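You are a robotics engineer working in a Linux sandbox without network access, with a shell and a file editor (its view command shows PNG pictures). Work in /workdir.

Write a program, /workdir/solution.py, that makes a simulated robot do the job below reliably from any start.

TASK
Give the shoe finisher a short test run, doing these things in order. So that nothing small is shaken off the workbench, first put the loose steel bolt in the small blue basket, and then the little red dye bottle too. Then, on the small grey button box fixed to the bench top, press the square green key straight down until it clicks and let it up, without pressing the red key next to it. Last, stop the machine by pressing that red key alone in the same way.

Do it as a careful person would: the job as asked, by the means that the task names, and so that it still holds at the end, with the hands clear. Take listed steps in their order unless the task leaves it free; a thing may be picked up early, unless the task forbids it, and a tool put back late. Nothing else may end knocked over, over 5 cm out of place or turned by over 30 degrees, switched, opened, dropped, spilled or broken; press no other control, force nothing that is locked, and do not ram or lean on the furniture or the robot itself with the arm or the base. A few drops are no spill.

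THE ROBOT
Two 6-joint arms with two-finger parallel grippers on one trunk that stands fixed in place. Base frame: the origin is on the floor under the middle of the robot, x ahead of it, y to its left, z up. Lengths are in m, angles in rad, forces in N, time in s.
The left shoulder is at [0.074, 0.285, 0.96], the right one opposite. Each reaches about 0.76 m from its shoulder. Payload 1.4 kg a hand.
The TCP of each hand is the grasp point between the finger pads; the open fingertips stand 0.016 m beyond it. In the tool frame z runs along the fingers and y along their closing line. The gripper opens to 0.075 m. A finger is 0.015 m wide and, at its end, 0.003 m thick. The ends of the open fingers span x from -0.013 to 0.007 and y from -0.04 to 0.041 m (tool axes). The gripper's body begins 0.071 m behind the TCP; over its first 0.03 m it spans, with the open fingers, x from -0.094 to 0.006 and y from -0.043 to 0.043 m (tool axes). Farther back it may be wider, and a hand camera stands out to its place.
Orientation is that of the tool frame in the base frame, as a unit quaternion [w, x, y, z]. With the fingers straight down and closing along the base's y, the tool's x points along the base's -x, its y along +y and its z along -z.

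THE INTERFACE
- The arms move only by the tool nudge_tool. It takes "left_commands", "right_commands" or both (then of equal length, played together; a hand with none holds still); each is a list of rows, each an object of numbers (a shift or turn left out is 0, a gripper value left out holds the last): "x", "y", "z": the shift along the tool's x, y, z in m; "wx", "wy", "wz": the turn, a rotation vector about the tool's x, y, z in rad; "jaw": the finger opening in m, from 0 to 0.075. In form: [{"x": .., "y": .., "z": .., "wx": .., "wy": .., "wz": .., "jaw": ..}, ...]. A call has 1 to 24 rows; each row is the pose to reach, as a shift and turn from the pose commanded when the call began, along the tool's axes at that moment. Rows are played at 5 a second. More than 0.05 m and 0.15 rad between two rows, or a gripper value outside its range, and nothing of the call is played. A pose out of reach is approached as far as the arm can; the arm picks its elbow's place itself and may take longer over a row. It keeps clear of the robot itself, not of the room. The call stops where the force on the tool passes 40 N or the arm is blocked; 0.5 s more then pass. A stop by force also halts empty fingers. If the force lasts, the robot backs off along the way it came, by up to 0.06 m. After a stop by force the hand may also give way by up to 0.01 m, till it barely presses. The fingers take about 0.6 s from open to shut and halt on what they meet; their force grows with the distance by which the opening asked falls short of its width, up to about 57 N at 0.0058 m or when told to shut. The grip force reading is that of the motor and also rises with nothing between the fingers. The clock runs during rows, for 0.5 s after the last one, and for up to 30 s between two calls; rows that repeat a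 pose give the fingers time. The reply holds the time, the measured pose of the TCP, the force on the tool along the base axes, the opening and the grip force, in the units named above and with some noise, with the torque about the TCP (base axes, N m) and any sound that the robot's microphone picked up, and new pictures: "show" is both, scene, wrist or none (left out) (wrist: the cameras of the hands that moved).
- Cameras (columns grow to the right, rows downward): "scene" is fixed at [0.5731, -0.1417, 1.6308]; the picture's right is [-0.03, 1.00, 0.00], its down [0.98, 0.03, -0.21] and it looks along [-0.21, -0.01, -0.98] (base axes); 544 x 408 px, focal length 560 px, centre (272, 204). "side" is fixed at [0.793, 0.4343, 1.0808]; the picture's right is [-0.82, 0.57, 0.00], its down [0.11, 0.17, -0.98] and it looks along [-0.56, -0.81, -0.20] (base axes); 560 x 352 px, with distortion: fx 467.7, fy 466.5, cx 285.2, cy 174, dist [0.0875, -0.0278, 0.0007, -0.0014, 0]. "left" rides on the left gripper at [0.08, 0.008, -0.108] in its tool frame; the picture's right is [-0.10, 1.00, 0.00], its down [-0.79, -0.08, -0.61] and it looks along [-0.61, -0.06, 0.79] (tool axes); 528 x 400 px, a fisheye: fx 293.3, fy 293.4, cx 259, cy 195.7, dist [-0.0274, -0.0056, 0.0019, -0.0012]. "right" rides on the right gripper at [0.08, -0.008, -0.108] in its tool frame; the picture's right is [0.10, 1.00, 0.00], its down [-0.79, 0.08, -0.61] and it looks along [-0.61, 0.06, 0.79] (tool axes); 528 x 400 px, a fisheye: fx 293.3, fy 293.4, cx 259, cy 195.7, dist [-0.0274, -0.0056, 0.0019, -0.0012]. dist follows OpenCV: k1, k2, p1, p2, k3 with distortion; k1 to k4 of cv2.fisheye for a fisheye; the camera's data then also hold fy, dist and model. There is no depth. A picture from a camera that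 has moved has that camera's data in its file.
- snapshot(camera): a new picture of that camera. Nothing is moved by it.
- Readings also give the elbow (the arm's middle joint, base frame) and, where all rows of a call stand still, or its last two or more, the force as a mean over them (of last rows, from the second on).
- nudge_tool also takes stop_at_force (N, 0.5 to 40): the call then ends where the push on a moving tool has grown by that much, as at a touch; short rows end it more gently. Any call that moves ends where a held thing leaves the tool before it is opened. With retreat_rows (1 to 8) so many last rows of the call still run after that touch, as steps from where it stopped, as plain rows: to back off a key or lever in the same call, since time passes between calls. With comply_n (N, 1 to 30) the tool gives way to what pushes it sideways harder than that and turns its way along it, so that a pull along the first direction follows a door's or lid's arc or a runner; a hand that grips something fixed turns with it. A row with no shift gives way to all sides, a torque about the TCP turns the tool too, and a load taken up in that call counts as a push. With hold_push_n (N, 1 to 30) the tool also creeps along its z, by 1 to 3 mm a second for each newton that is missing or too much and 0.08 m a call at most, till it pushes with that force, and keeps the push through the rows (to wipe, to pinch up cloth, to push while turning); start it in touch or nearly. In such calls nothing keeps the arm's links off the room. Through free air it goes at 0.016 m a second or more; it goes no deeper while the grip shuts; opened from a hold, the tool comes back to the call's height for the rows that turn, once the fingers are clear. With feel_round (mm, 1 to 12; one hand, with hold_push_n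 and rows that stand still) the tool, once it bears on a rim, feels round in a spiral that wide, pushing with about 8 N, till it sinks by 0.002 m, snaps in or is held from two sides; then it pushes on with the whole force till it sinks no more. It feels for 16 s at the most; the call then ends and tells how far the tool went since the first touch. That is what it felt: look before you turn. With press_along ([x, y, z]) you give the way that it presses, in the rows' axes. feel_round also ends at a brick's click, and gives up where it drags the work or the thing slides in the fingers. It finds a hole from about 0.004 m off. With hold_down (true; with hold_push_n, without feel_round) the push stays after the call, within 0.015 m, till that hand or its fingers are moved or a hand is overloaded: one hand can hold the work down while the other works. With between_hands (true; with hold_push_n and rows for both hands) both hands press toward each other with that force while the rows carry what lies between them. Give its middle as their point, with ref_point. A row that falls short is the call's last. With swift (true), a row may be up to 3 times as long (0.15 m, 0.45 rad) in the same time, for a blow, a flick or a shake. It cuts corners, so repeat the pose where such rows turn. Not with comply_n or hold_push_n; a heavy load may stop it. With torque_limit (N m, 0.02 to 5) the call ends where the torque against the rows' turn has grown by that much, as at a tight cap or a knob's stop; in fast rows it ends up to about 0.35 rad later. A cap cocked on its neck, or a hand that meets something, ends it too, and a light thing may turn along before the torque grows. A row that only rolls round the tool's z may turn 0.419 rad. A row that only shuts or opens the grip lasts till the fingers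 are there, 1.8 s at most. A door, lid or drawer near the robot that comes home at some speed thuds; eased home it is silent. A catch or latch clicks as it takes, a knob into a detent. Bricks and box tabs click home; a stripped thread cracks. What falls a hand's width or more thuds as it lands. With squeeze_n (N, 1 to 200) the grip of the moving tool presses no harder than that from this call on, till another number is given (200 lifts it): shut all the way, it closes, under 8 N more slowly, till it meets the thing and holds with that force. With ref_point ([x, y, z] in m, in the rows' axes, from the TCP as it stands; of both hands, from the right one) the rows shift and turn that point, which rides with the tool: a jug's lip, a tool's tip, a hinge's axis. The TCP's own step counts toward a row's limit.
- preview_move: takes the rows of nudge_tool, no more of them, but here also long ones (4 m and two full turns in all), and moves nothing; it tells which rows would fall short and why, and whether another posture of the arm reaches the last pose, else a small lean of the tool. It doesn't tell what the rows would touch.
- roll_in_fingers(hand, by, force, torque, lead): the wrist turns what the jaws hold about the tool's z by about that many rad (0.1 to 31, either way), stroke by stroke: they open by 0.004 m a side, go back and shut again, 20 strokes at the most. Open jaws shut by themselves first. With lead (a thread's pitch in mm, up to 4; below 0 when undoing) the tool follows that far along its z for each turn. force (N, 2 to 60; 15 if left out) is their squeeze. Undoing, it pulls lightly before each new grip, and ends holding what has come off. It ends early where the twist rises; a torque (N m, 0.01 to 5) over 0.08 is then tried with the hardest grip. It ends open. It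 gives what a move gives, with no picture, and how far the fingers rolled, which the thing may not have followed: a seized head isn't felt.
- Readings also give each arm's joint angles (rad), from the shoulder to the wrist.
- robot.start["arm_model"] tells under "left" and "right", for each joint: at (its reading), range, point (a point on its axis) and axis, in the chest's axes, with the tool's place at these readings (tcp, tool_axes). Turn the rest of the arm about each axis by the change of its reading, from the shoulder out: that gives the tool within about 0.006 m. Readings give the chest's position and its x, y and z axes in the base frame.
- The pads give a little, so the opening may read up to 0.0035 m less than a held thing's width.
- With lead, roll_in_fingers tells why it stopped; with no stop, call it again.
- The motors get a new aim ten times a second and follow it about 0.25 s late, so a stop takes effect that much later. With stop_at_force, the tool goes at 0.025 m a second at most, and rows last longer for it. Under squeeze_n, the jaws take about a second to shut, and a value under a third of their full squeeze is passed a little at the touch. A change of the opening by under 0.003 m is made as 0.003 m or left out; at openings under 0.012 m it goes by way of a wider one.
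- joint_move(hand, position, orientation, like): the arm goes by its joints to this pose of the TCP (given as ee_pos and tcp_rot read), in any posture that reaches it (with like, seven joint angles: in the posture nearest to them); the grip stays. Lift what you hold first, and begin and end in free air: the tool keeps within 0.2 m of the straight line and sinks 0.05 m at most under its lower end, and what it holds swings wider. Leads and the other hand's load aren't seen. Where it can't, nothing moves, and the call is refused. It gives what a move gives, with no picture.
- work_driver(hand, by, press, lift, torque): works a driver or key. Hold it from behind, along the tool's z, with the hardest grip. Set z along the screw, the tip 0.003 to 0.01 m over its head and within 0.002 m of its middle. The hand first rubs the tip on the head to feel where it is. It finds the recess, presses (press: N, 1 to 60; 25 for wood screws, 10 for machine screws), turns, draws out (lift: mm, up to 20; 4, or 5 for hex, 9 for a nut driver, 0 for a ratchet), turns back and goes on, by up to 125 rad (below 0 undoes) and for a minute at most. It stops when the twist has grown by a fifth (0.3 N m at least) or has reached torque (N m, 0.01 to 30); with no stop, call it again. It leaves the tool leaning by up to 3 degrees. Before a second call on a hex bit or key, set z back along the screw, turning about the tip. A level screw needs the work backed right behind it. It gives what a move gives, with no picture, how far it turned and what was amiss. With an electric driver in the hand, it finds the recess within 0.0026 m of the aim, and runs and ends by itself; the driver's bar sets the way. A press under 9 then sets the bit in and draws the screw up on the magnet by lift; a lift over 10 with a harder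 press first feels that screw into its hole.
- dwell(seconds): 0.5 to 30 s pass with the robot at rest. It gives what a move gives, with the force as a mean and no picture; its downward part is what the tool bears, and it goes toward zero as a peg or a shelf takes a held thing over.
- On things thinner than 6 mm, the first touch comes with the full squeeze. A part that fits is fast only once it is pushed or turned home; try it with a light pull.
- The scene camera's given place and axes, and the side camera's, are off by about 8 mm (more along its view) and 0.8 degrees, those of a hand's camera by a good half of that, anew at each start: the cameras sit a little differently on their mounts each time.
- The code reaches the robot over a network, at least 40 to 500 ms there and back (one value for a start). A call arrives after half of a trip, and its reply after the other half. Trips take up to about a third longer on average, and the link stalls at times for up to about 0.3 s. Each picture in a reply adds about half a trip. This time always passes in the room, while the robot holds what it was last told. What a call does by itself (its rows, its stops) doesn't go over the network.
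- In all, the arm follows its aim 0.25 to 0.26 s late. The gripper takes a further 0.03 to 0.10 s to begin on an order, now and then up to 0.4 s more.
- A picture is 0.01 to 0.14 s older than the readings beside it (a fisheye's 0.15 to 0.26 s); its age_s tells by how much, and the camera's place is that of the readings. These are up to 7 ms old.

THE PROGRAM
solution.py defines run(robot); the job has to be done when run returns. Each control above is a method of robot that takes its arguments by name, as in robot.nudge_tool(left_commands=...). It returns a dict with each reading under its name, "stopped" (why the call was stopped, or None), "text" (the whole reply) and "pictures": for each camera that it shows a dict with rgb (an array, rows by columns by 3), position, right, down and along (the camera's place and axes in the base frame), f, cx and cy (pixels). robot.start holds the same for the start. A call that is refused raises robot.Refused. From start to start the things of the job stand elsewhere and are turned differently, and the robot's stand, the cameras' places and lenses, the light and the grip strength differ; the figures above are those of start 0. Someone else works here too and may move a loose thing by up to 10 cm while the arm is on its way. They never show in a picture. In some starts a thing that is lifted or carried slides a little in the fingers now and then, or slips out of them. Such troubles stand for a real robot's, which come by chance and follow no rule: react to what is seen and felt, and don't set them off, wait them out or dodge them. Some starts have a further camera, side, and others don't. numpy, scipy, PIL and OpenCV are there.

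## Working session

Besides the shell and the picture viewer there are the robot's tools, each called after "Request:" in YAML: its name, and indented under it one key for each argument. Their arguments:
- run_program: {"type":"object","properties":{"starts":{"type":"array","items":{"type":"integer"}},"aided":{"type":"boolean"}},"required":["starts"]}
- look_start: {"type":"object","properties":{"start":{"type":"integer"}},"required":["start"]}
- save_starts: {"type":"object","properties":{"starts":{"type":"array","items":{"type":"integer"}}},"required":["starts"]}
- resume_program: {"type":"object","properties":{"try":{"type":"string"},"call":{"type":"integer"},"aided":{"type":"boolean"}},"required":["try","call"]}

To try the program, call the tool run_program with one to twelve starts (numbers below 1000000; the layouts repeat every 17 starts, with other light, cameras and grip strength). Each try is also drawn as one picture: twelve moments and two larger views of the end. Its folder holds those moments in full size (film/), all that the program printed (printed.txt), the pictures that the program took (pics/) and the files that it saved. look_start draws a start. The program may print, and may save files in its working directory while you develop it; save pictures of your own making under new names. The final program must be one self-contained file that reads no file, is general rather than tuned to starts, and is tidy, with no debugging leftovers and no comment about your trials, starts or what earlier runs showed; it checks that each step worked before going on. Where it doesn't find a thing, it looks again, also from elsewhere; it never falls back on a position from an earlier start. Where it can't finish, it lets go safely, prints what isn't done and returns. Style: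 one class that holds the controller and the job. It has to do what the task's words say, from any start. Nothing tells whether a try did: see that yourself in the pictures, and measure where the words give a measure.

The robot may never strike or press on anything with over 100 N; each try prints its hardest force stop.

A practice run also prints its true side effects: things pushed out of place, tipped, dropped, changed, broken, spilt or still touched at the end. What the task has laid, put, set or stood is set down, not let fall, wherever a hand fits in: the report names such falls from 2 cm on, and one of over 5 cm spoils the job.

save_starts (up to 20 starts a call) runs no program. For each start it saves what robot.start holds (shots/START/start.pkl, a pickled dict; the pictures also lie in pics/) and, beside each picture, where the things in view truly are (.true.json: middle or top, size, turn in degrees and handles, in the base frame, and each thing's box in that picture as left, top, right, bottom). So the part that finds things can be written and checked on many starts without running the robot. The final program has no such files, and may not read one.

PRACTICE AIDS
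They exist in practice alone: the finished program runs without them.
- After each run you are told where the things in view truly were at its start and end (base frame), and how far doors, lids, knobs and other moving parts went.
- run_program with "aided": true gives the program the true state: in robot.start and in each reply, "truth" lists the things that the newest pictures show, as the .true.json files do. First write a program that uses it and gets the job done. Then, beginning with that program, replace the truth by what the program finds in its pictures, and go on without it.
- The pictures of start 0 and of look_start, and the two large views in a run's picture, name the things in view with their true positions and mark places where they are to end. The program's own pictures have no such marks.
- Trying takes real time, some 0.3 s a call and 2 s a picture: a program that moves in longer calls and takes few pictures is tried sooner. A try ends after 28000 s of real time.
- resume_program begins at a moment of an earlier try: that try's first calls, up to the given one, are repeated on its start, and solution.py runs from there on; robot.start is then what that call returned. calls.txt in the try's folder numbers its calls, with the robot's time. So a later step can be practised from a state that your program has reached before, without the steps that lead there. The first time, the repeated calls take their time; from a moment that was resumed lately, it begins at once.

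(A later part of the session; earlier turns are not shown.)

```bash
cd /workdir && cat src/d_arm.py
```

```text
    # ------------------------------------------------------------------ the arms

    def make_arm(self, name, side):
        """An arm's state.  Its true pose is its reading, moved by shift and turned by twist."""
        start = self.robot.start
        arm = Record(name=name, side=side, base=start["chest position"] + ARM_BASE * [1, side, 1],
                     shift=np.zeros(3), twist=np.eye(3), unseen=np.inf, held=None, parked=False,
                     offset=np.zeros(6), play=np.zeros(6))
        self.read(arm, start)
        arm.command = arm.q
        view = self.make_view(start["pictures"][name])
        arm.camera_p, arm.camera_R = (view.p - arm.p) @ arm.R, arm.R.T @ view.R
        return arm

    def read(self, arm, reply):
        arm.p = np.array(reply[f"{arm.name}_ee_pos"], float)
        arm.R = Rotation.from_quat(np.roll(reply[f"{arm.name}_tcp_rot"], -1)).as_matrix()
        arm.q = self.joints(arm, arm.p, arm.R)[0]
        arm.gap = reply[f"{arm.name}_finger_gap"]

    @staticmethod
    def pose(arm):
        return arm.p + arm.shift, arm.R @ arm.twist

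    def hanging(self, arm):
        """How far the fingers, or what they hold, reach below the TCP."""
        if not arm.held:
            return TIP
        profile, up = PROFILES[arm.held.name], self.pose(arm)[1][2]
        steep = min(abs(up @ arm.held.axis), 1.0)
        return max(TIP, steep * profile[-1, 0] / 2 + np.sqrt(1 - steep ** 2) * profile[0, 1]
                   - up @ arm.held.p)

    @staticmethod
    def tool_pose(arm, q):
        """The readings of the tool's pose at these joint angles."""
        leans = np.cumsum(q[..., 1:4], axis=-1)
        wrist = (arm.base + (SHOULDER_OUT + np.sin(leans) @ LINKS)[..., None] * heading(q[..., 0])
                 + (np.cos(leans) @ LINKS)[..., None] * UP)
        angles = np.concatenate([leans[..., 2:], q[..., 4:]], axis=-1)
        R = turn(q[..., :1] * UP) @ Rotation.from_euler("YXZ", angles).as_matrix()
        return wrist - R @ WRIST, R

    @staticmethod
    def joints(arm, p, R):
        """The joint angles for these readings, and how far they are from the arm's limits."""
        wrist = p + R @ WRIST - arm.base
        azimuth = np.arctan2(wrist[..., 1], wrist[..., 0])
        lean, side, spin = Rotation.from_matrix(
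            turn(-azimuth[..., None] * UP) @ R).as_euler("YXZ").T
        lean = lean % (2 * np.pi)
        upper, fore, last = LINKS
        out = np.hypot(wrist[..., 0], wrist[..., 1]) - SHOULDER_OUT - last * np.sin(lean)
        up = wrist[..., 2] - last * np.cos(lean)
        span = np.hypot(out, up)
        elbow = np.arccos(np.clip((span ** 2 - upper ** 2 - fore ** 2) / (2 * upper * fore), -1, 1))
        shoulder = np.arctan2(out, up) - np.arctan2(fore * np.sin(elbow), upper + fore * np.cos(elbow))
        q = np.stack([azimuth, shoulder, elbow, lean - shoulder - elbow, side, spin], axis=-1)
        room = np.minimum(q - JOINT_LIMITS[0], JOINT_LIMITS[1] - q).min(axis=-1)
        return q, np.minimum(room, 8 * (upper + fore - span))

    def move(self, arm, p, R, pace=0.03, jaw=None, push=None):
        """Bring the TCP to a pose along a straight line, by pace a row.

        The joints are led by their play and by the offset that they last showed in free air.
        With push, the hand is expected to touch, and is made to press down with that force."""
        p, R = p - arm.shift, R @ arm.twist.T
        share = np.linspace(0, 1, 120)[:, None]
        goal = self.joints(arm, p, R)[0]
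        turning = self.tool_pose(arm, arm.q + share * (goal - arm.q))[1]
        path = self.joints(arm, arm.p + share * (p - arm.p), turning)[0]
        plays = [arm.play]
        for step in np.diff(path, axis=0):
            plays.append(np.clip(plays[-1] + 6 * step, -JOINT_PLAY, JOINT_PLAY))
        commands = path + arm.offset + plays
        commands += (1 - share) * (arm.command - commands[0])
        if push:
            levers = (self.tool_pose(arm, goal + 1e-3 * np.eye(6))[0] - p)[:, 2] / 1e-3
            commands -= share * push * levers / JOINT_STIFFNESS
        commands[1:] = np.clip(commands[1:], *JOINT_LIMITS)
        places, axes = self.tool_pose(arm, commands)
        shifts = np.linalg.norm(np.diff(places, axis=0), axis=1)
        turns = np.linalg.norm(turn_vector(axes[1:] @ np.swapaxes(axes[:-1], 1, 2)), axis=1)
        rows = np.append(0, np.cumsum(np.maximum(shifts, turns / 3.5) / pace + 1e-9))
        easing = rows[-1] - min(rows[-1], 1.0) * np.array([0.4, 0.12, 0.0, 0.0])
        times = np.append(np.linspace(0, easing[0], int(easing[0]) + 2)[1:], easing[1:])
        commands = np.transpose([np.interp(times, rows, joint) for joint in commands.T])
        arm.play, arm.parked = plays[-1], False
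        arm.unseen += np.linalg.norm(p - arm.p) + 0.15 * np.linalg.norm(goal - arm.q)
        reply = self.send(arm, commands, jaw)
        if push is None:
            if arm.p[2] - p[2] > 0.005 and reply[f"{arm.name}_wrist_force"][2] > 7:
                raise InterruptedError("the hand has met something on its way")
            lag = np.clip(arm.command - arm.q - arm.offset - arm.play, -0.04, 0.04)
            play = np.clip(arm.play + 0.6 * lag, -JOINT_PLAY, JOINT_PLAY)
            arm.offset, arm.play = arm.offset + lag - (play - arm.play), play
        return reply

    def send(self, arm, commands, jaw, **options):
        """Play joint commands as rows of the tool; a stop or a lost thing is a setback."""
        for first in range(0, len(commands), 24):
            batch = commands[first:first + 24]
            p, R = self.tool_pose(arm, arm.command)
            places, axes = self.tool_pose(arm, batch)
            rows = [dict(zip(("x", "y", "z", "wx", "wy", "wz"), row), **(
                {} if jaw is None else {"jaw": jaw}))
                for row in np.hstack([(places - p) @ R, turn_vector(R.T @ axes)]).tolist()]
            reply = self.robot.nudge_tool(**{f"{arm.name}_commands": rows}, **options)
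            self.read(arm, reply)
            arm.command = arm.q if reply["stopped"] else batch[-1]
            if arm.held and arm.gap < JAW_EMPTY:
                name, arm.held = arm.held.name, None
                raise InterruptedError(f"the {name} has left the fingers")
            if reply["stopped"]:
                raise InterruptedError(reply["stopped"])
        return reply

    def set_jaw(self, arm, jaw, **options):
        """Open or shut the fingers, again if the call is stopped before they are there."""
        for _ in range(3):
            with suppress(InterruptedError):
                self.send(arm, np.tile(arm.command, (3, 1)), jaw, **options)
                return

    def touch_down(self, arm, p, R, early=0.02):
        """Lower the hand to where it should touch, and on till it sinks no more."""
        self.move(arm, p, R, pace=0.01, push=0)
        if self.pose(arm)[0][2] - p[2] > early:
            raise InterruptedError("the hand has touched too early")
        for depth in (0.005, 0.010, 0.015, 0.020):
            height = arm.p[2]
            self.move(arm, p - depth * UP, R, pace=0.005, push=0)
            if height - arm.p[2] < 0.0025:
                return
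        raise InterruptedError("nothing is met where it should be")

    def rise(self, arm):
        """Go straight up till clear of the loose things, then back to travelling height."""
        p, R = self.pose(arm)
        clear = self.bench + BASKET_HEIGHT + self.hanging(arm)
        above, hover = self.route(p, R, max(clear - p[2], 0.0))
        if above[2] > p[2] + 0.005:
            self.move(arm, above, R, pace=0.015)
        if hover[2] > above[2] + 0.005:
            self.move(arm, hover, R)

    def travel(self, arm, p, R, jaw=None):
        """Go to a high pose, with the other arm out of the way."""
        for other in self.arms:
            if other is not arm:
                self.park(other)
        self.move(arm, p, R, pace=0.025 if arm.held else 0.038, jaw=jaw)

    def park(self, arm):
        if not arm.parked:
            self.rise(arm)
            rest = arm.base + [0.19, arm.side * 0.12, 0.04]
            self.move(arm, rest, attitude(0.0, 0.15), pace=0.038)
            arm.parked = True

    def snapshot(self, camera):
        return self.make_view(self.robot.snapshot(camera=camera)["pictures"][camera])

    def look(self, arm, view=None):
        """A view from the hand, which also brings the hand's shift and twist up to date."""
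        view = view or self.snapshot(arm.name)
        p, R = self.pose(arm)
        for doubt in ((0.004, 0.012), (0.010, 0.03), (0.016, 0.06))[int(arm.unseen > 0.2):]:
            view.p, view.R = p + R @ arm.camera_p, R @ arm.camera_R
            view.registered = self.map and self.register(view, p, np.repeat(doubt, 3))
            if view.registered:
                R = view.R @ arm.camera_R.T
                arm.shift, arm.twist = view.p - R @ arm.camera_p - arm.p, arm.R.T @ R
                arm.unseen = 0.0
                break
        p, R = self.pose(arm)
        view.p, view.R = p + R @ arm.camera_p, R @ arm.camera_R
        for side in (-1, 1):
            finger = (FINGER_OUTLINE + [0, arm.gap / 2, 0]) * [1, side, 1]
            hidden = cv2.dilate(self.cover(view, p + finger @ R.T), disk(3)) > 0
            for image in (view.thing, view.red, view.blue, view.key_green, view.key_red):
                image[hidden] = np.nan
        return view

    def face(self, arm, target, spin=0.0):
        """Turn the hand's camera on a place of the bench, from high up; spin turns it aside."""
        offset = (target - arm.base) * [1, 1, 0]
        yaw = np.arctan2(offset[1], offset[0])
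        out = np.clip(np.linalg.norm(offset) - 0.10 * np.cos(spin), 0.24, 0.44)
        tilt = np.interp(out, (0.24, 0.44), (0.05, 0.2 + 0.2 * np.cos(spin)))
        p = np.append((arm.base + out * heading(yaw))[:2], self.bench + VIEWING_HEIGHT)
        self.rise(arm)
        self.travel(arm, p, attitude(yaw, tilt) @ turn(-spin * UP),
                    jaw=None if arm.held else JAW_WIDE)
```

```bash
cd /workdir && cat src/f_job.py
```

```text
    # ------------------------------------------------------------------ keeping track

    def overview(self):
        for arm in self.arms:
            self.park(arm)
        return self.snapshot("scene")

    def sweep(self, hint=None, basket=None, everywhere=True):
        """Views from the hands: at a hint, into the basket from three sides, all over the bench."""
        sights = [(hint.p, 0.0)] if hint else []
        sights += [(basket.p, spin) for spin in (0.0, 1.5, -1.5) if basket]
        sights += [(np.array([x, y, self.bench]), 0.0)
                   for y in (0.0, -0.22, 0.22, -0.45, 0.45) for x in (0.38, 0.56) if everywhere]
        for place, spin in sights:
            arm = min(self.arms, key=lambda arm: np.linalg.norm(place - arm.base) + bool(arm.held))
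            self.face(arm, place, spin)
            yield self.look(arm)

    def survey(self):
        """Find the keys, map the bench, calibrate both hands and find the loose things."""
        scene = self.overview()
        in_scene = self.find_keys(scene)
        if not in_scene and not any(self.find_keys(view) for view in self.sweep()):
            raise RuntimeError("the green and red keys are nowhere to be seen")
        self.make_map(scene)
        views = [scene]
        for arm in self.arms:
            self.face(arm, self.keys["green"] * [0.75, 0.5, 1])
            view = self.snapshot(arm.name)
            view.p, view.R = arm.camera_p, arm.camera_R
            arm.camera_p = arm.camera_p + self.fit_mount(view)
            views.append(self.look(arm, view))
        if not in_scene:
            self.map_keys(chain(views[1:], self.sweep()))
        for name in self.things:
            self.track(name, views)

    def map_keys(self, views):
        """Take the keys' places on the map from the first of these views that shows them."""
        for view in views:
            pixels = view.registered and self.key_pixels(view)
            if pixels:
                self.keys = {colour: self.at_height(view, pixel, self.bench + KEY_LEVEL)
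                             for colour, pixel in zip(("green", "red"), pixels)}
                return

    def track(self, name, views, lenient=False):
        """Bring a thing's place up to date if the views show it; a basket takes its load along."""
        old = self.things[name]
        expected = old.p if old and (lenient or name not in self.lost) else None
        new = self.find(name, views, expected, lenient)
        if not new:
            return None
        if old and name == "basket":
            turned = wrap(2 * (new.yaw - old.yaw)) / 2
            new.yaw = old.yaw + turned
            for load in filter(None, (self.things["bolt"], self.things["bottle"])):
                if self.basket_distance(load.p) < 0:
                    load.p, load.yaw = new.p + turn(turned * UP) @ (load.p - old.p), load.yaw + turned
        self.things[name] = new
        self.lost.discard(name)
        return new

    def search(self, name):
        """Look for a thing from above, then with the hands; tell if it is found.

        At last a fainter likeness will do, near the place where it was."""
        views = [self.overview()]
        if name != "basket":
            self.track("basket", views)
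        if self.track(name, views):
            return True
        lost = name in self.lost
        hint = lost and self.find(name, views, lenient=True)
        for view in self.sweep(hint, self.things["basket"], everywhere=lost):
            views.append(view)
            if self.track(name, [views[0], view]):
                return True
        self.missed[name].clear()
        return lost and any(self.track(name, views, lenient) for lenient in (False, True))

    def follow(self, name, view):
        """The thing as a close view shows it, or None if it is gone.

        A bolt or bottle counts as unmoved while it is hidden or shows faintly at its place."""
        old = self.things[name]
        if name == "basket":
            return self.track(name, [view])
        if self.is_hidden(view, old):
            return old
        new = self.track(name, [view])
        faint = self.rod_fit(view, name, old.p[None], old.axis[None], 0.003)[0] > SEEN[name] / 2
        return new or (old if faint else None)

    def check_grip(self, arm, view):
        """Take note if the upright bottle no longer sits in the fingers as it did."""
        held = arm.held
        slide, tilt = self.fit_grip(view, arm) if held and held.upright else (0.0, 0.0)
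        if abs(slide) > 0.007 or abs(tilt) > 0.2:
            turned = turn([0.0, tilt, 0.0])
            held.p = turned @ (held.p - slide * held.up)
            held.axis, held.up = turned @ held.axis, turned @ held.up
            raise InterruptedError("the bottle has slid in the fingers")

    def approach(self, plan, name):
        """Bring the hand just above its planned pose, which follows the thing as it is seen."""
        arm = plan.arm
        self.tried.append(plan)
        self.travel(arm, self.route(plan.p, plan.R, plan.rise)[1], plan.R, jaw=plan.jaw)
        for slack in SLACKS:
            old, view = self.things[name], self.look(arm)
            self.check_grip(arm, view)
            new = self.follow(name, view)
            if not new:
                self.missed[name].append(old.p)
                self.lost.add(name)
                raise InterruptedError(f"the {name} is not where it was")
            turned = 0.0 if new.upright else wrap(2 * (new.yaw - old.yaw)) / 2
            if (abs(turned) > 0.25 or np.linalg.norm(new.p - old.p) > 0.015
                    or new.upright != old.upright):
                raise InterruptedError(f"the {name} has moved")
            plan.p = new.p + turn(turned * UP) @ (plan.p - old.p)
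            plan.R = turn(turned * UP) @ plan.R
            if self.align(plan, slack):
                return
        raise InterruptedError(f"the hand does not come to rest over the {name}")

    def align(self, plan, slack):
        """Tell if the hand is just above its planned pose; if it is not, move it there."""
        above, (p, R) = plan.p + plan.rise * UP, self.pose(plan.arm)
        error = (p - above) @ attitude(np.arctan2(-R[0, 1], R[1, 1])) / [0.004, 0.002, 0.008]
        if max(np.linalg.norm(error), np.linalg.norm(turn_vector(R @ plan.R.T)) / 0.04) < slack:
            return True
        self.move(plan.arm, above, plan.R, pace=0.02)
        return False

    def sight_keys(self, arm):
        """Look from the hand and, where the keys show well, go by them rather than the wood."""
        shift = self.fit_keys(self.look(arm))
        if shift is not None:
            arm.shift, arm.unseen = arm.shift - shift, 0.0

    # ------------------------------------------------------------------ the job

    def pick(self, name):
        thing = self.things[name]
        plan = cheapest(self.plan_pick(arm, thing, jaw)
                        for arm, jaw in product(self.arms, JAWS_TO_PICK[name]))
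        if plan.cost > WORST_COST:
            self.missed[name].append(thing.p)
            self.lost.add(name)
            raise InterruptedError(f"no hand can get at what looks like the {name}")
        arm = plan.arm
        self.approach(plan, name)
        if thing.upright:
            self.move(arm, plan.p, plan.R, pace=0.012)
        else:
            self.touch_down(arm, plan.p, plan.R, early=0.012)
        self.look(arm)
        self.set_jaw(arm, 0.0, squeeze_n=SQUEEZE[name])
        self.lost.add(name)
        if not JAW_EMPTY < arm.gap < THICKNESS[name] + 0.008:
            self.set_jaw(arm, plan.jaw)
            self.missed[name].append(thing.p)
            raise InterruptedError(f"the {name} is not between the fingers")
        thing, self.things[name], (p, R) = self.things[name], None, self.pose(arm)
        arm.held = Record(name=name, upright=thing.upright, home=plan, up=R[2],
                          p=(thing.p - p) @ R * [1, 0, 1], axis=unit(thing.axis @ R * [1, 0, 1]))
        self.rise(arm)
        self.check_grip(arm, self.look(arm))

    def place(self, arm):
        name, plan = arm.held.name, self.plan_place(arm)
        if plan.cost > WORST_COST:
            self.put_back(arm)
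            raise InterruptedError(f"this grip does not get the {name} into the basket")
        self.approach(plan, "basket")
        self.move(arm, plan.p + 0.022 * UP, plan.R, pace=0.012)
        self.look(arm)
        if arm.held.upright:
            self.touch_down(arm, plan.p, plan.R)
        else:
            self.move(arm, plan.p, plan.R, pace=0.008, push=0)
        self.look(arm)
        p, R = self.pose(arm)
        if np.linalg.norm(p - plan.p) > 0.02:
            raise InterruptedError(f"the {name} does not get down into the basket")
        held, arm.held = arm.held, None
        self.set_jaw(arm, JAW_TO_RELEASE[name])
        if arm.gap < JAW_TO_RELEASE[name] - 0.002:  # wedged, the fingers would lift the basket
            self.set_jaw(arm, arm.gap - 0.001)
        axis = R @ held.axis
        self.things[name] = Record(name=name, upright=held.upright, p=p + R @ held.p, axis=axis,
                                   yaw=np.arctan2(axis[1], axis[0]))
        self.lost.discard(name)
        self.move(arm, plan.p + 0.03 * UP, plan.R, pace=0.008)
        self.rise(arm)
        views = [self.look(arm), self.overview()]
        self.track("basket", views)
        if not self.track(name, views) and not self.search(name):
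            print(f"The {name} was let go inside the basket, but is hidden there.")

    def put_back(self, arm):
        """Set the held thing down where it was taken."""
        home = arm.held.home
        self.rise(arm)
        self.travel(arm, self.route(home.p, home.R, home.rise)[1], home.R)
        self.look(arm)
        p = np.append(home.p[:2], self.bench + self.hanging(arm))
        self.move(arm, p + home.rise * UP, home.R, pace=0.02)
        self.touch_down(arm, p, home.R)
        arm.held = None
        self.set_jaw(arm, home.jaw)
        self.rise(arm)

    def put_in_basket(self, name):
        for _ in range(20):
            try:
                holder = next((arm for arm in self.arms if arm.held), None)
                for needed in ("basket",) if holder else ("basket", name):
                    if needed in self.lost and not self.search(needed):
                        raise RuntimeError(f"the {needed} is nowhere to be seen")
                if holder:
                    self.place(holder)
                elif self.basket_distance(self.things[name].p) > 0:
                    self.pick(name)
                else:
                    del self.to_do[name]
                    return
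            except InterruptedError as setback:
                self.recover(setback)
        raise RuntimeError(f"the {name} could not be put in the basket")

    def recover(self, setback):
        """Lift both hands clear; a further stop on the way up does not end that."""
        print(f"Trying again: {setback}.")
        for arm, _ in product(self.arms, range(3)):
            with suppress(InterruptedError):
                self.rise(arm)

    def press(self, plan, colour):
        """Press a key straight down, harder step by step till it clicks, and let it up."""
        arm, (above, hover) = plan.arm, self.route(plan.p, plan.R, plan.rise)
        self.tried.append(plan)
        self.travel(arm, hover, plan.R, jaw=0.0)
        for slack in SLACKS:
            self.sight_keys(arm)
            if self.align(plan, slack) and arm.unseen < 0.3:
                break
        else:
            raise InterruptedError(f"the hand is not surely over the {colour} key")
        for force in KEY_FORCES:
            reply = self.move(arm, plan.p - 0.005 * UP, plan.R, pace=0.006, push=force)
            if "click" in str(reply.get("heard")):
                del self.to_do[colour]
                break
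            self.sight_keys(arm)
            if np.linalg.norm((self.pose(arm)[0] - plan.p)[:2]) > 0.4 * KEY_SIDE:
                break
        self.move(arm, plan.p, plan.R, pace=0.015, push=0)
        self.move(arm, above, plan.R, pace=0.01)
        self.rise(arm)

    def press_key(self, colour):
        for _ in range(6):
            plan = cheapest(self.plan_press(arm, colour) for arm in self.arms)
            if plan.cost > WORST_COST:
                raise RuntimeError(f"no hand can get at the {colour} key")
            try:
                self.press(plan, colour)
            except InterruptedError as setback:
                self.recover(setback)
            if colour not in self.to_do:
                return
        raise RuntimeError(f"the {colour} key did not click")

    def withdraw(self):
        """Set down whatever is still held, and park both arms."""
        for arm in self.arms:
            try:
                if arm.held:
                    self.put_back(arm)
                self.park(arm)
            except (InterruptedError, self.robot.Refused) as failure:
                print(f"The {arm.name} arm is not parked: {failure}.")

    def run(self):
        try:
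            self.survey()
            self.put_in_basket("bolt")
            self.put_in_basket("bottle")
            try:
                self.press_key("green")
            finally:  # the machine may be running even if no click was heard
                self.press_key("red")
        except (RuntimeError, InterruptedError, self.robot.Refused) as failure:
            print(f"Stopped: {failure}. Not done: {', '.join(self.to_do.values())}.")
        self.withdraw()


def run(robot):
    FinisherTestRun(robot).run()
```

```bash
cd /workdir && cat src/c_see.py
```

```text
    # ------------------------------------------------------------------ cameras

    @staticmethod
    def make_view(picture):
        """A picture with its camera and, for each pixel, how well it fits some colours."""
        rgb = np.asarray(picture["rgb"], np.float32)
        r, g, b = np.moveaxis(np.log(blur(rgb, 0.8) + 4), -1, 0)
        warm, yellow = r - g, g - b
        wood = ((warm + yellow > 0.25) & (yellow > np.maximum(0.16, 0.6 * warm))
                & (warm > -0.02) & (warm < 0.55) & (r > np.log(25))).astype(np.uint8)
        wood = cv2.morphologyEx(wood, cv2.MORPH_OPEN, disk(1))
        weight = wood.astype(np.float32)
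        wood_warm, wood_yellow = (
            (blur(c * weight, 12) + 0.05 * (np.median(c[wood > 0]) if wood.any() else 0.28))
            / (blur(weight, 12) + 0.05) for c in (warm, yellow))
        hue = warm - np.maximum(yellow, 0.0) * wood_warm / wood_yellow
        cast = np.clip(0.55 - np.median(wood_warm + wood_yellow), -0.17, 0.12)
        blue = ramp(b - r - cast, 0.12, 0.30) * ramp(g, np.log(25), np.log(45))
        glare = ramp(b, np.log(190), np.log(225)) * cv2.dilate(blue, disk(4))
        blue = np.maximum(blue, glare)
        unlike_wood = np.maximum(ramp(np.abs(hue), 0.10, 0.30), ramp(yellow / wood_yellow, 0.9, 0.3))
        wood = cv2.erode(cv2.morphologyEx(wood, cv2.MORPH_CLOSE, disk(3)), disk(2))
        axes = np.transpose([picture[k] for k in ("right", "down", "along")])
        return Record(
            p=np.array(picture["position"], float), R=Rotation.from_matrix(axes).as_matrix(),
            f=np.array([picture["f"], picture.get("fy", picture["f"])]),
            centre=np.array([picture["cx"], picture["cy"]]) - 0.5,
            dist=np.array(picture.get("dist", np.zeros(5))),
            fisheye=picture.get("model") == "fisheye",
            rgb=rgb, light=np.log(rgb @ np.float32([0.4, 0.45, 0.15]) + 8),
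            wood=wood.astype(np.float32), blue=blue,
            thing=unlike_wood * (1 - blue), red=ramp(hue, 0.10, 0.30) * (1 - blue),
            key_red=ramp(warm - np.maximum(yellow, 0.0), 0.2, 0.5),
            key_green=ramp(np.minimum(-warm, 3 * yellow), 0.15, 0.45))

    @staticmethod
    def bend(view, x):
        """The lens's distortion factor at an angle (fisheye) or a tangent (other lenses)."""
        k = view.dist[:4] if view.fisheye else view.dist[:2]
        return 1 + x * x * np.polyval(k[::-1], x * x)

    def project(self, view, points):
        q = ((points - view.p) @ view.R).astype(np.float32)
        off = np.hypot(q[..., 0], q[..., 1]) + 1e-9
        angle = np.minimum(np.arctan2(off, q[..., 2]), 1.3)
        x = angle if view.fisheye else np.tan(angle)
        scale = x * self.bend(view, np.minimum(x, 1.3)) / off
        return q[..., :2] * scale[..., None] * view.f + view.centre

    def ray(self, view, pixel):
        m = (np.asarray(pixel, float) - view.centre) / view.f
        x = off = np.linalg.norm(m) + 1e-9
        for _ in range(8):
            x = off / self.bend(view, x)
        angle = x if view.fisheye else np.arctan(x)
        return view.R @ np.append(m * np.sin(angle) / off, np.cos(angle))

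    def at_height(self, view, pixel, z):
        ray = self.ray(view, pixel)
        return view.p + ray * (z - view.p[2]) / ray[2]

    @staticmethod
    def pick_pixels(image, pixels):
        """Values at a table of pixels; NaN outside the picture."""
        pixels = pixels.astype(np.float32)
        return np.concatenate([
            cv2.remap(image, pixels[i:i + 30000], None, cv2.INTER_LINEAR, borderValue=np.nan)
            for i in range(0, len(pixels), 30000)])

    def sample(self, view, image, points):
        return self.pick_pixels(image, self.project(view, points))

    def cover(self, view, points):
        """The pixels of a view that the hull of these points covers."""
        hull = cv2.convexHull(np.rint(self.project(view, points)).astype(np.int32))
        return cv2.fillConvexPoly(np.zeros(view.light.shape, np.uint8), hull, 1)

    def climb(self, score, seed, spread, widths, count=250):
        """Maximise score(trials, width) around a seed, from coarse widths to fine ones."""
        mean, floor = np.array(seed, float), np.diag(np.square(spread))
        cover = floor
        for width in widths:
            trials = self.random.multivariate_normal(mean, cover, count)
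            trials[0] = mean
            best = trials[np.argsort(-score(trials, width))[:max(15, count // 50)]]
            mean, cover = best.mean(axis=0), 1.5 * np.cov(best.T) + 1e-3 * floor
        return mean

    # ------------------------------------------------------------------ the map

    @staticmethod
    def grain(light, wood):
        """The fine pattern of the wood with even contrast, and where it is seen."""
        mask = (wood > 0.98).astype(np.float32)
        light = np.nan_to_num(light)
        fine = masked_blur(light, mask, 0.9) - masked_blur(light, mask, 3.5)
        return mask * fine / np.sqrt(masked_blur(fine * fine, mask, 7) + 0.004 ** 2), mask

    def make_map(self, view):
        cells = np.moveaxis(np.indices(MAP_CELLS), 0, -1) * MAP_STEP + MAP_CORNER
        points = np.dstack([cells, np.full(MAP_CELLS, self.bench)])
        grain, mask = self.grain(self.sample(view, view.light, points),
                                 self.sample(view, view.wood, points))
        self.map = Record(points=points, grain=grain, mask=mask, view=view,
                          slope=np.dstack(np.gradient(grain, MAP_STEP)))
        solid = cv2.morphologyEx(mask, cv2.MORPH_OPEN, disk(4)).astype(np.uint8)
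        parts = cv2.connectedComponents(solid)[1]
        top = parts == 1 + np.argmax(np.bincount(parts.ravel())[1:])
        self.map.beside = 1 - self.cover(view, points[top]).astype(np.float32)

    def flatten(self, view, points):
        """The grain that a view shows at these points of the bench top."""
        pixels = self.project(view, points)
        distance = np.linalg.norm(points - view.p, axis=-1)
        near = ramp(view.f[0] * MAP_STEP / distance, 1.3, 3.0).astype(np.float32)
        light = ((1 - near) * self.pick_pixels(view.light, pixels)
                 + near * self.pick_pixels(blur(view.light, 1.2), pixels))
        steep = view.p[2] - self.bench > 0.42 * distance
        return self.grain(light, self.pick_pixels(view.wood, pixels) * steep)

    @staticmethod
    def flow(view, points, pivot):
        """How flattened points move when the camera is shifted and turned about the pivot."""
        rays = points - view.p
        motion = np.zeros((len(points), 3, 6))
        motion[..., :3] = np.eye(3)
        motion[..., 3:] = np.moveaxis(np.cross(np.eye(3)[:, None], points - pivot), 0, -1)
        return motion[:, :2] - (rays[:, :2] / rays[:, 2:])[..., None] * motion[:, 2:]

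    def match_patches(self, view, window, pivot, doubt, reach):
        """The camera motion on which most patches of grain agree, or None."""
        points, half = self.map.points[window], 12
        grain, mask = self.flatten(view, points)
        padded = np.pad(self.map.grain[window], reach)
        fits, places = [], []
        for i, j in product(*(range(0, n - 2 * half, 16) for n in mask.shape)):
            patch = np.s_[i:i + 2 * half, j:j + 2 * half]
            if mask[patch].mean() > 0.7:
                around = padded[i:i + 2 * (half + reach), j:j + 2 * (half + reach)]
                fits.append(np.maximum(cv2.matchTemplate(around, grain[patch], cv2.TM_CCORR), 0))
                places.append(points[i + half, j + half])
        if len(fits) < 6:
            return None
        flow = self.flow(view, np.array(places), pivot).reshape(-1, 6) / MAP_STEP

        def agreement(motions, width):
            smooth = np.array([blur(fit * fit, width) for fit in fits])
            cells = np.rint(motions @ flow.T).astype(int).reshape(len(motions), -1, 2)
            cells = np.clip(cells + reach, 0, 2 * reach)
            return smooth[np.arange(len(fits)), cells[..., 0], cells[..., 1]].sum(axis=1)

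        widths = np.geomspace(reach / 10, 0.5, 4 + reach // 8)
        return self.climb(agreement, np.zeros(6), doubt, widths, count=3000)

    def register(self, view, pivot, doubt):
        """Move a view's camera till its wood grain lies on the map's; tell if it then does."""
        ahead = self.ray(view, view.centre)
        height = view.p[2] - self.bench
        middle = (view.p[:2] + 0.5 * height * ahead[:2] - MAP_CORNER) / MAP_STEP
        half = int(min(0.3, 1.8 * height) / MAP_STEP)
        window = tuple(slice(max(int(m) - half, 0), max(int(m) + half, 0)) for m in middle)
        points, known = self.map.points[window], self.map.grain[window]
        if min(known.shape) < 40:
            return False
        pivot, total = np.array(pivot), np.zeros(6)

        def displace(motion):
            rotation = turn(motion[3:])
            view.p, view.R = pivot + motion[:3] + rotation @ (view.p - pivot), rotation @ view.R
            pivot[:] += motion[:3]
            total[:] += motion

        close = np.minimum(doubt, np.repeat([0.005, 0.02], 3))
        for spread, reach in ([(doubt, 40)] if doubt[0] > 0.008 else []) + [(close, 12)]:
            motion = self.match_patches(view, window, pivot, spread, reach)
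            if motion is not None:
                displace(motion)
        for _ in range(8):
            grain, mask = self.flatten(view, points)
            mask *= self.map.mask[window]
            likeness = mask * blur(grain * known, 7) / np.sqrt(
                blur(grain * grain * mask, 7) * blur(known * known * mask, 7) + 1e-3)
            weight = ramp(likeness, 0.2, 1.2) ** 2 * cv2.erode(mask, disk(1)) / 20
            used = weight > 0
            if used.sum() < 1500:
                return False
            flow = self.flow(view, points[used], pivot)
            a, b = (np.einsum("ni,nij->nj", slope[used], flow) for slope in
                    (self.map.slope[window], np.dstack(np.gradient(grain, MAP_STEP))))
            normal = (a.T * weight[used]) @ b
            motion = np.linalg.solve((normal + normal.T) / 2 + np.diag(doubt ** -2.0),
                                     (a + b).T @ (weight * (grain - known))[used] / 2
                                     - total / doubt ** 2)
            displace(motion)
            if np.abs(motion / np.repeat([1, 5], 3)).max() < 1e-4:
                break
        view.likeness = likeness.sum() / mask.sum()
        return view.likeness > 0.52 and np.abs(total / doubt).max() < 5

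    def fit_mount(self, view):
        """How far a hand camera sits from its given place, by the open fingers' outline.

        The view's camera is given in the tool's frame."""
        outline = np.concatenate([
            np.linspace(a, b, 2 * n + 1)[1::2] for a, b, n in
            zip(FINGER_OUTLINE, FINGER_OUTLINE[1:], (14, 8, 1, 2, 3, 14))])
        tangents = np.repeat(unit(np.diff(FINGER_OUTLINE, axis=0)), (14, 8, 1, 2, 3, 14), axis=0)
        outline[:, 1] += JAW_WIDE / 2
        points = np.vstack([outline, outline * [1, -1, 1]])
        tangents = np.vstack([tangents, tangents * [-1, 1, -1]])

        def sharpness(offsets, width):
            shifted = points - offsets[:, None]
            pixels = self.project(view, shifted)
            along = unit(self.project(view, shifted + 0.001 * tangents) - pixels)
            out = width * along[..., ::-1] * [-1, 1]
            light = blur(view.light, 0.6 * width)
            step = self.pick_pixels(light, pixels + out) - self.pick_pixels(light, pixels - out)
            return np.tanh(np.nan_to_num(step)).mean(axis=1)

        grid = np.array(list(product(*(np.arange(-n, n + 1, 2) for n in (16, 12, 22))))) / 1000
        seed = grid[np.argmax(sharpness(grid, 3.0))]
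        return self.climb(sharpness, seed, [0.002] * 3, (2.5, 2, 1.5, 1.2, 1, 1, 1, 1))

    # ------------------------------------------------------------------ finding things

    @staticmethod
    def rod_outline(eye, middle, axis, profile, length, grow):
        """Points on the outline of round things seen from the eye, grown by a margin."""
        side = unit(np.cross(axis, middle - eye) + 1e-9)[:, None]
        axis, middle = axis[:, None], middle[:, None]
        away = np.cross(side, axis)
        along, radius = profile[:, :1] - length / 2, profile[:, 1:] + grow
        parts = [middle + along[1:-1] * axis + s * radius[1:-1] * side for s in (-1, 1)]
        arc = np.radians([[25], [57], [90], [123], [155]])
        for end, outward in ((0, -1), (-1, 1)):
            centre = middle + (along[end] + outward * grow) * axis
            facing = np.sign(outward * dot(eye - centre, axis))[..., None]
            parts.append(centre + radius[end] * (np.cos(arc) * side + facing * np.sin(arc) * away))
        return np.concatenate(parts, axis=1)

    def contrast(self, view, image, inside, outside):
        """The step across an outline; its weakest third counts more, as it must be closed."""
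        step = np.nan_to_num(self.sample(view, image, inside) - self.sample(view, image, outside))
        weakest = np.sort(step, axis=1)[:, :step.shape[1] // 3]
        return 0.7 * step.mean(axis=1) + 0.3 * np.maximum(weakest, 0).mean(axis=1)

    @staticmethod
    def margin(view, points, width):
        """The width, widened by the blur of the view at these points."""
        return np.hypot(width, 1.8 * np.linalg.norm(points[0] - view.p) / view.f[0])

    def rod_fit(self, view, name, middle, axis, width):
        """How well a bolt or bottle in these poses fits the view, from 0 to about 1."""
        profile, width = PROFILES[name], self.margin(view, middle, width)
        length, inner = profile[-1, 0], min(width, profile[-1, 1] - 0.001)

        def part(image, shape):
            return self.contrast(view, image, *(
                self.rod_outline(view.p, middle, axis, shape, length, g) for g in (-inner, width)))

        fit = part(view.bolt if name == "bolt" else view.thing, profile)
        return fit if name == "bolt" else 0.75 * fit + 0.35 * part(view.red, BOTTLE_BODY)

    def rod_pose(self, name, upright, trials):
        """Middles and axes of a bolt or bottle that rests at trials of (x, y, yaw)."""
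        profile = PROFILES[name]
        height = profile[-1, 0] / 2 if upright else profile[[0, -1], 1].mean()
        middle = np.column_stack([trials[:, :2], np.full(len(trials), self.bench + height)])
        if self.things.get("basket"):
            middle[:, 2] += BASKET_FLOOR * (self.basket_distance(middle) < 0)
        slope = (profile[-1, 1] - profile[0, 1]) / profile[-1, 0]
        axis = np.tile(UP, (len(trials), 1)) if upright else unit(heading(trials[:, 2]) + slope * UP)
        return middle, axis

    def box_fit(self, view, image, foot, yaw, half, height, width):
        """How well upright boxes, standing on these points, fit a colour image of the view."""
        inside, outside, width = [], [], self.margin(view, foot, width)
        for side in range(4):
            normal = heading(yaw + side * np.pi / 2)
            along = np.cross(UP, normal)
            wall, span = foot + half[side % 2] * normal, half[1 - side % 2]
            facing = dot(view.p - wall, normal)[:, None] > 0
            edge = wall + np.where(facing, 0.0, height) * UP
            out = unit(np.cross(along, edge - view.p))
            out *= np.sign(dot(out, edge - foot - height / 2 * UP))[:, None]
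            steps = np.linspace(-0.92, 0.92, max(5, int(span * 150)))[:, None] * span
            line = edge[:, None] + steps * along[:, None]
            inside.append(line - width * out[:, None])
            outside.append(line + width * out[:, None])
        return self.contrast(view, image, np.hstack(inside), np.hstack(outside))

    def bolt_image(self, view):
        """What may be steel.  In the basket it mirrors the blue, but is greyer or darker."""
        basket = self.things.get("basket")
        if not basket:
            return view.thing
        corners = np.array([(1, 1), (1, -1), (-1, -1), (-1, 1)])
        edge = np.linspace(corners, np.roll(corners, 1, axis=0), 8).reshape(-1, 2)
        axes = heading(basket.yaw + np.array([0, np.pi / 2]))
        outer, inner = (basket.p + edge * (BASKET_HALF + grow) @ axes
                        for grow in (0.002, -BASKET_WALL - 0.002))
        whole = self.cover(view, np.vstack([outer, outer + BASKET_HEIGHT * UP]))
        floor = (self.cover(view, inner + BASKET_FLOOR * UP)
                 * self.cover(view, inner + BASKET_HEIGHT * UP))
        size = int(0.016 * view.f[0] / np.linalg.norm(basket.p - view.p))
        usual = cv2.medianBlur(view.rgb.astype(np.uint8), 2 * min(size, 40) + 1)
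        red, _, blue = np.moveaxis(np.log((usual + 4.0) / (blur(view.rgb, 0.8) + 4)), -1, 0)
        greyer = ramp(blue - red, 0.03, 0.12) * floor
        steel = greyer + ramp(blue, 0.05, 0.25) * cv2.dilate(greyer, disk(size // 4))
        steel = np.where(floor * np.isfinite(view.thing), np.minimum(steel, 1.0), np.nan)
        return np.where(whole, steel, view.thing).astype(np.float32)

    def find(self, name, views, expected=None, lenient=False):
        """The best fit of a loose thing, near its expected place if there is one, or None."""
        if name == "bolt":
            for view in views:
                view.bolt = self.bolt_image(view)
        best = max((self.find_as(name, upright, views, expected)
                    for upright in ((True, False) if name == "bottle" else (False,))),
                   key=lambda thing: thing.support * (1.15 if thing.upright else 1.0))
        if best.support and expected is not None and np.linalg.norm(best.p - expected) < 0.025:
            lenient = True
        return best if best.score > (0.65 if lenient else 1.0) * SEEN[name] else None

    def find_as(self, name, upright, views, expected):
        step, yaws, widths = {"bolt": (0.003, 20, (3, 2.5, 2, 1.5, 1.5, 1.5)),
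                              "bottle": (0.005, 1 if upright else 16, (5, 4, 3, 2, 1.5, 1.5)),
                              "basket": (0.009, 15, (8, 6, 4, 3, 2, 2, 2))}[name]
        widths = np.array(widths) / 1000
        missed = self.missed[name] if expected is None else []

        def fits(trials, width):
            if name == "basket":
                foot = np.column_stack([trials[:, :2], np.full(len(trials), self.bench)])
                each = [self.box_fit(view, view.blue, foot, trials[:, 2], BASKET_HALF,
                                     BASKET_HEIGHT, width) for view in views]
            else:
                pose = self.rod_pose(name, upright, trials)
                each = [self.rod_fit(view, name, *pose, width) for view in views]
            misses = sum(np.linalg.norm(trials[:, :2] - p[:2], axis=1) < 0.03 for p in missed)
            return np.array(each) - 0.08 * misses

        def score(trials, width):
            each = fits(trials, width)
            return (each * np.abs(each)).sum(axis=0) * (1 + self.nearness(trials, expected))

        best = Record(name=name, upright=upright, score=0.0, support=0.0)
        cells = self.likely_cells(name, upright, views, step, expected)
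        if not len(cells):
            return best
        angles = np.arange(yaws) * (np.pi if name == "basket" else 2 * np.pi) / yaws
        trials = np.column_stack([np.repeat(cells, yaws, axis=0), np.tile(angles, len(cells))])
        rough = score(trials, widths[0])
        for _ in range(4):
            seed = trials[np.argmax(rough)]
            trial = self.climb(score, seed, (step, step, 0.12), widths, count=150)[None]
            support = score(trial, widths[-1])[0]
            if support > best.support:
                best.support, best.score = support, fits(trial, widths[-1]).max()
                best.p, best.yaw = np.append(trial[0, :2], self.bench), trial[0, 2]
                if name != "basket":
                    (best.p,), (best.axis,) = self.rod_pose(name, upright, trial)
            rough[(np.linalg.norm(trials[:, :2] - seed[:2], axis=1) < 0.02)
                  & (np.cos(trials[:, 2] - seed[2]) > 0.5)] = -1
            if rough.max() < 0.3 * best.support:
                break
        return best

    @staticmethod
    def nearness(places, expected):
        if expected is None:
            return 0.0
        return 0.6 * np.exp(-np.square((places[:, :2] - expected[:2]) / 0.03).sum(axis=1))

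    def likely_cells(self, name, upright, views, step, expected):
        """The free places near a given one where the views show most of the thing's colour."""
        cells = np.moveaxis(np.mgrid[0.15:0.78:step, -0.65:0.65:step], 0, -1)
        height = {"bolt": 0.005, "bottle": 0.06 if upright else 0.013, "basket": 0.04}[name]
        points = np.dstack([cells, np.full(cells.shape[:2], self.bench + height)])
        likely = np.zeros(cells.shape[:2])
        for view in views:
            image = getattr(view, {"basket": "blue", "bolt": "bolt", "bottle": "thing"}[name])
            shown = self.sample(view, image, points)
            shown = np.nan_to_num(shown, nan=0.3)
            if name == "basket":
                spot = blur(shown, 0.02 / step)
            else:
                size = PROFILES[name][-1, 1] / step
                spot = blur(shown, 0.6 * size) - cv2.morphologyEx(
                    shown, cv2.MORPH_OPEN, disk(int(2 * size) + 1))
            steep = view.p[2] - points[..., 2] > 0.45 * np.linalg.norm(points - view.p, axis=-1)
            likely += steep * np.maximum(spot, 0) ** 2
        if expected is not None:
            distance = np.linalg.norm(cells - expected[:2], axis=-1)
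            likely = (likely + (distance < 0.011)) * (distance < 0.14)
        ground = points - height * UP
        likely *= ~(self.sample(self.map.view, self.map.beside, ground) > 0.5)
        for middle, yaw, half, _ in self.fixtures():
            likely *= self.box_distance(ground, middle, yaw, half) > 0
        order = np.argsort(-likely.ravel())[:min(300, np.sum(likely > 0.05))]
        return cells.reshape(-1, 2)[order]

    def fixtures(self):
        """The button box, its conduit and the isolator panel as (middle, yaw, half, height)."""
        red = self.keys["red"]
        along = unit(red - self.keys["green"])
        away = np.cross(UP, along)
        away *= np.sign(away @ red)
        yaw = np.arctan2(along[1], along[0])
        return [(red + a * along + b * away, yaw, np.array(half), height)
                for a, b, half, height in FIXTURES]

    def basket_distance(self, points):
        """Level distance from the basket's outer wall; below zero within it."""
        basket = self.things["basket"]
        return self.box_distance(points, basket.p, basket.yaw, BASKET_HALF)

    @staticmethod
    def box_distance(points, middle, yaw, half):
        axes = heading(yaw + np.array([0, np.pi / 2]))
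        beyond = np.abs((points - middle) @ axes.T) - half
        return np.linalg.norm(np.maximum(beyond, 0), axis=-1) + np.minimum(beyond.max(axis=-1), 0)

    def key_pixels(self, view):
        """The pixels of the green and the red key: two like, solid patches side by side."""
        patches = []
        for image in (view.key_green, view.key_red):
            solid = cv2.morphologyEx((image > 0.5).astype(np.uint8), cv2.MORPH_OPEN, disk(1))
            outlines = cv2.findContours(cv2.morphologyEx(solid, cv2.MORPH_CLOSE, disk(2)),
                                        cv2.RETR_EXTERNAL, cv2.CHAIN_APPROX_NONE)[0]
            moments = [cv2.moments(cv2.convexHull(outline)) for outline in outlines]
            patches.append([(np.array([m["m10"], m["m01"]]) / m["m00"], np.sqrt(m["m00"]) + 1)
                            for m in moments if m["m00"] > 30])
        best, least = None, 0.5
        for (green, green_size), (red, red_size) in product(*patches):
            between = self.pick_pixels(view.thing, np.linspace(green, red, 9)[None, 3:6]).mean()
            spacing = 2 * np.linalg.norm(green - red) / (green_size + red_size)
            misfit = (abs(np.log(green_size / red_size)) + 0.5 * (1 - between)
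                      + abs(np.log(spacing * KEY_SIDE / KEY_SPACING + 1e-9)))
            if misfit < least:
                best, least = (green, red), misfit
        return best

    def find_keys(self, view):
        """Place the keys, and with them the bench top, by their spacing in a view."""
        pixels = self.key_pixels(view)
        if pixels:
            green, red = (self.at_height(view, pixel, view.p[2] - 1.0) for pixel in pixels)
            level = view.p[2] - KEY_SPACING / np.linalg.norm(green - red)
            self.keys = {colour: self.at_height(view, pixel, level)
                         for colour, pixel in zip(("green", "red"), pixels)}
            self.bench = level - KEY_LEVEL
        return bool(pixels)

    def fit_keys(self, view):
        """How far a close view shows the two keys from their places on the map, or None."""
        along = self.keys["red"] - self.keys["green"]

        def fit(shifts, width):
            yaw = np.full(len(shifts), np.arctan2(along[1], along[0]))
            return np.mean([
                self.box_fit(view, image, self.keys[colour] - KEY_HEIGHT / 2 * UP + shifts, yaw,
                             (KEY_SIDE / 2,) * 2, KEY_HEIGHT, width)
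                for colour, image in (("green", view.key_green), ("red", view.key_red))], axis=0)

        def score(shifts, width):
            return fit(shifts, width) * np.exp(-np.square(shifts / 0.05).sum(axis=1))

        grid = np.array(list(product(*(np.arange(-n, n + 1, 3) for n in (24, 24, 12))))) / 1000
        shift = self.climb(score, grid[np.argmax(score(grid, 0.003))], [0.003] * 3,
                           np.array([3, 2.5, 2, 1.5, 1, 1, 1]) / 1000)
        view.key_fit = fit(shift[None], 0.0015)[0]
        return shift if view.key_fit > 0.55 else None

    def fit_grip(self, view, arm):
        """How far the held bottle has slid and tilted in the fingers, if its shoulder shows."""
        held, (p, R) = arm.held, self.pose(arm)
        length, radius = PROFILES["bottle"][-1, 0], PROFILES["bottle"][0, 1]
        solid, arc = np.maximum(view.thing, view.red), np.linspace(-0.9, 0.9, 7)[:, None]

        def fits(trials, width):
            axes = R @ turn(trials[:, 1:] * [0, 1, 0])
            middle = p + dot(axes, (held.p - trials[:, :1] * held.up)[:, None])
            axis = axes @ held.axis
            side = unit(np.cross(axis, middle - view.p))[:, None]
            ring = middle[:, None] + radius * (
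                np.sin(arc) * side + np.cos(arc) * np.cross(axis[:, None], side))
            body, cap = (np.mean([
                self.sample(view, view.red, ring + (BOTTLE_SHOULDER - length / 2 + d) * axis[:, None])
                for d in steps], axis=0) for steps in ((-width, -0.005, -0.009), (width, 0.009, 0.015)))
            inside, outside = (self.sample(view, solid, self.rod_outline(
                view.p, middle, axis, BOTTLE_BODY, length, g)[:, :-5]) for g in (-width, width))
            outline = np.nan_to_num(inside - outside)
            return (np.nan_to_num(body - cap).mean(axis=1),
                    0.3 * outline[:, :-5].mean(axis=1) + 0.4 * outline[:, -5:].mean(axis=1))

        def score(trials, width):
            return sum(fits(trials, width)) - 0.3 * np.square(trials[:, 1])

        grid = np.array(list(product(np.arange(-0.01, 0.046, 0.002), np.arange(-0.9, 0.91, 0.06))))
        best = self.climb(score, grid[np.argmax(score(grid, 0.003))], (0.002, 0.06),
                          np.array([3, 2, 1.5, 1.5]) / 1000)
        return best if fits(best[None], 0.0015)[0][0] > 0.6 else np.zeros(2)
```

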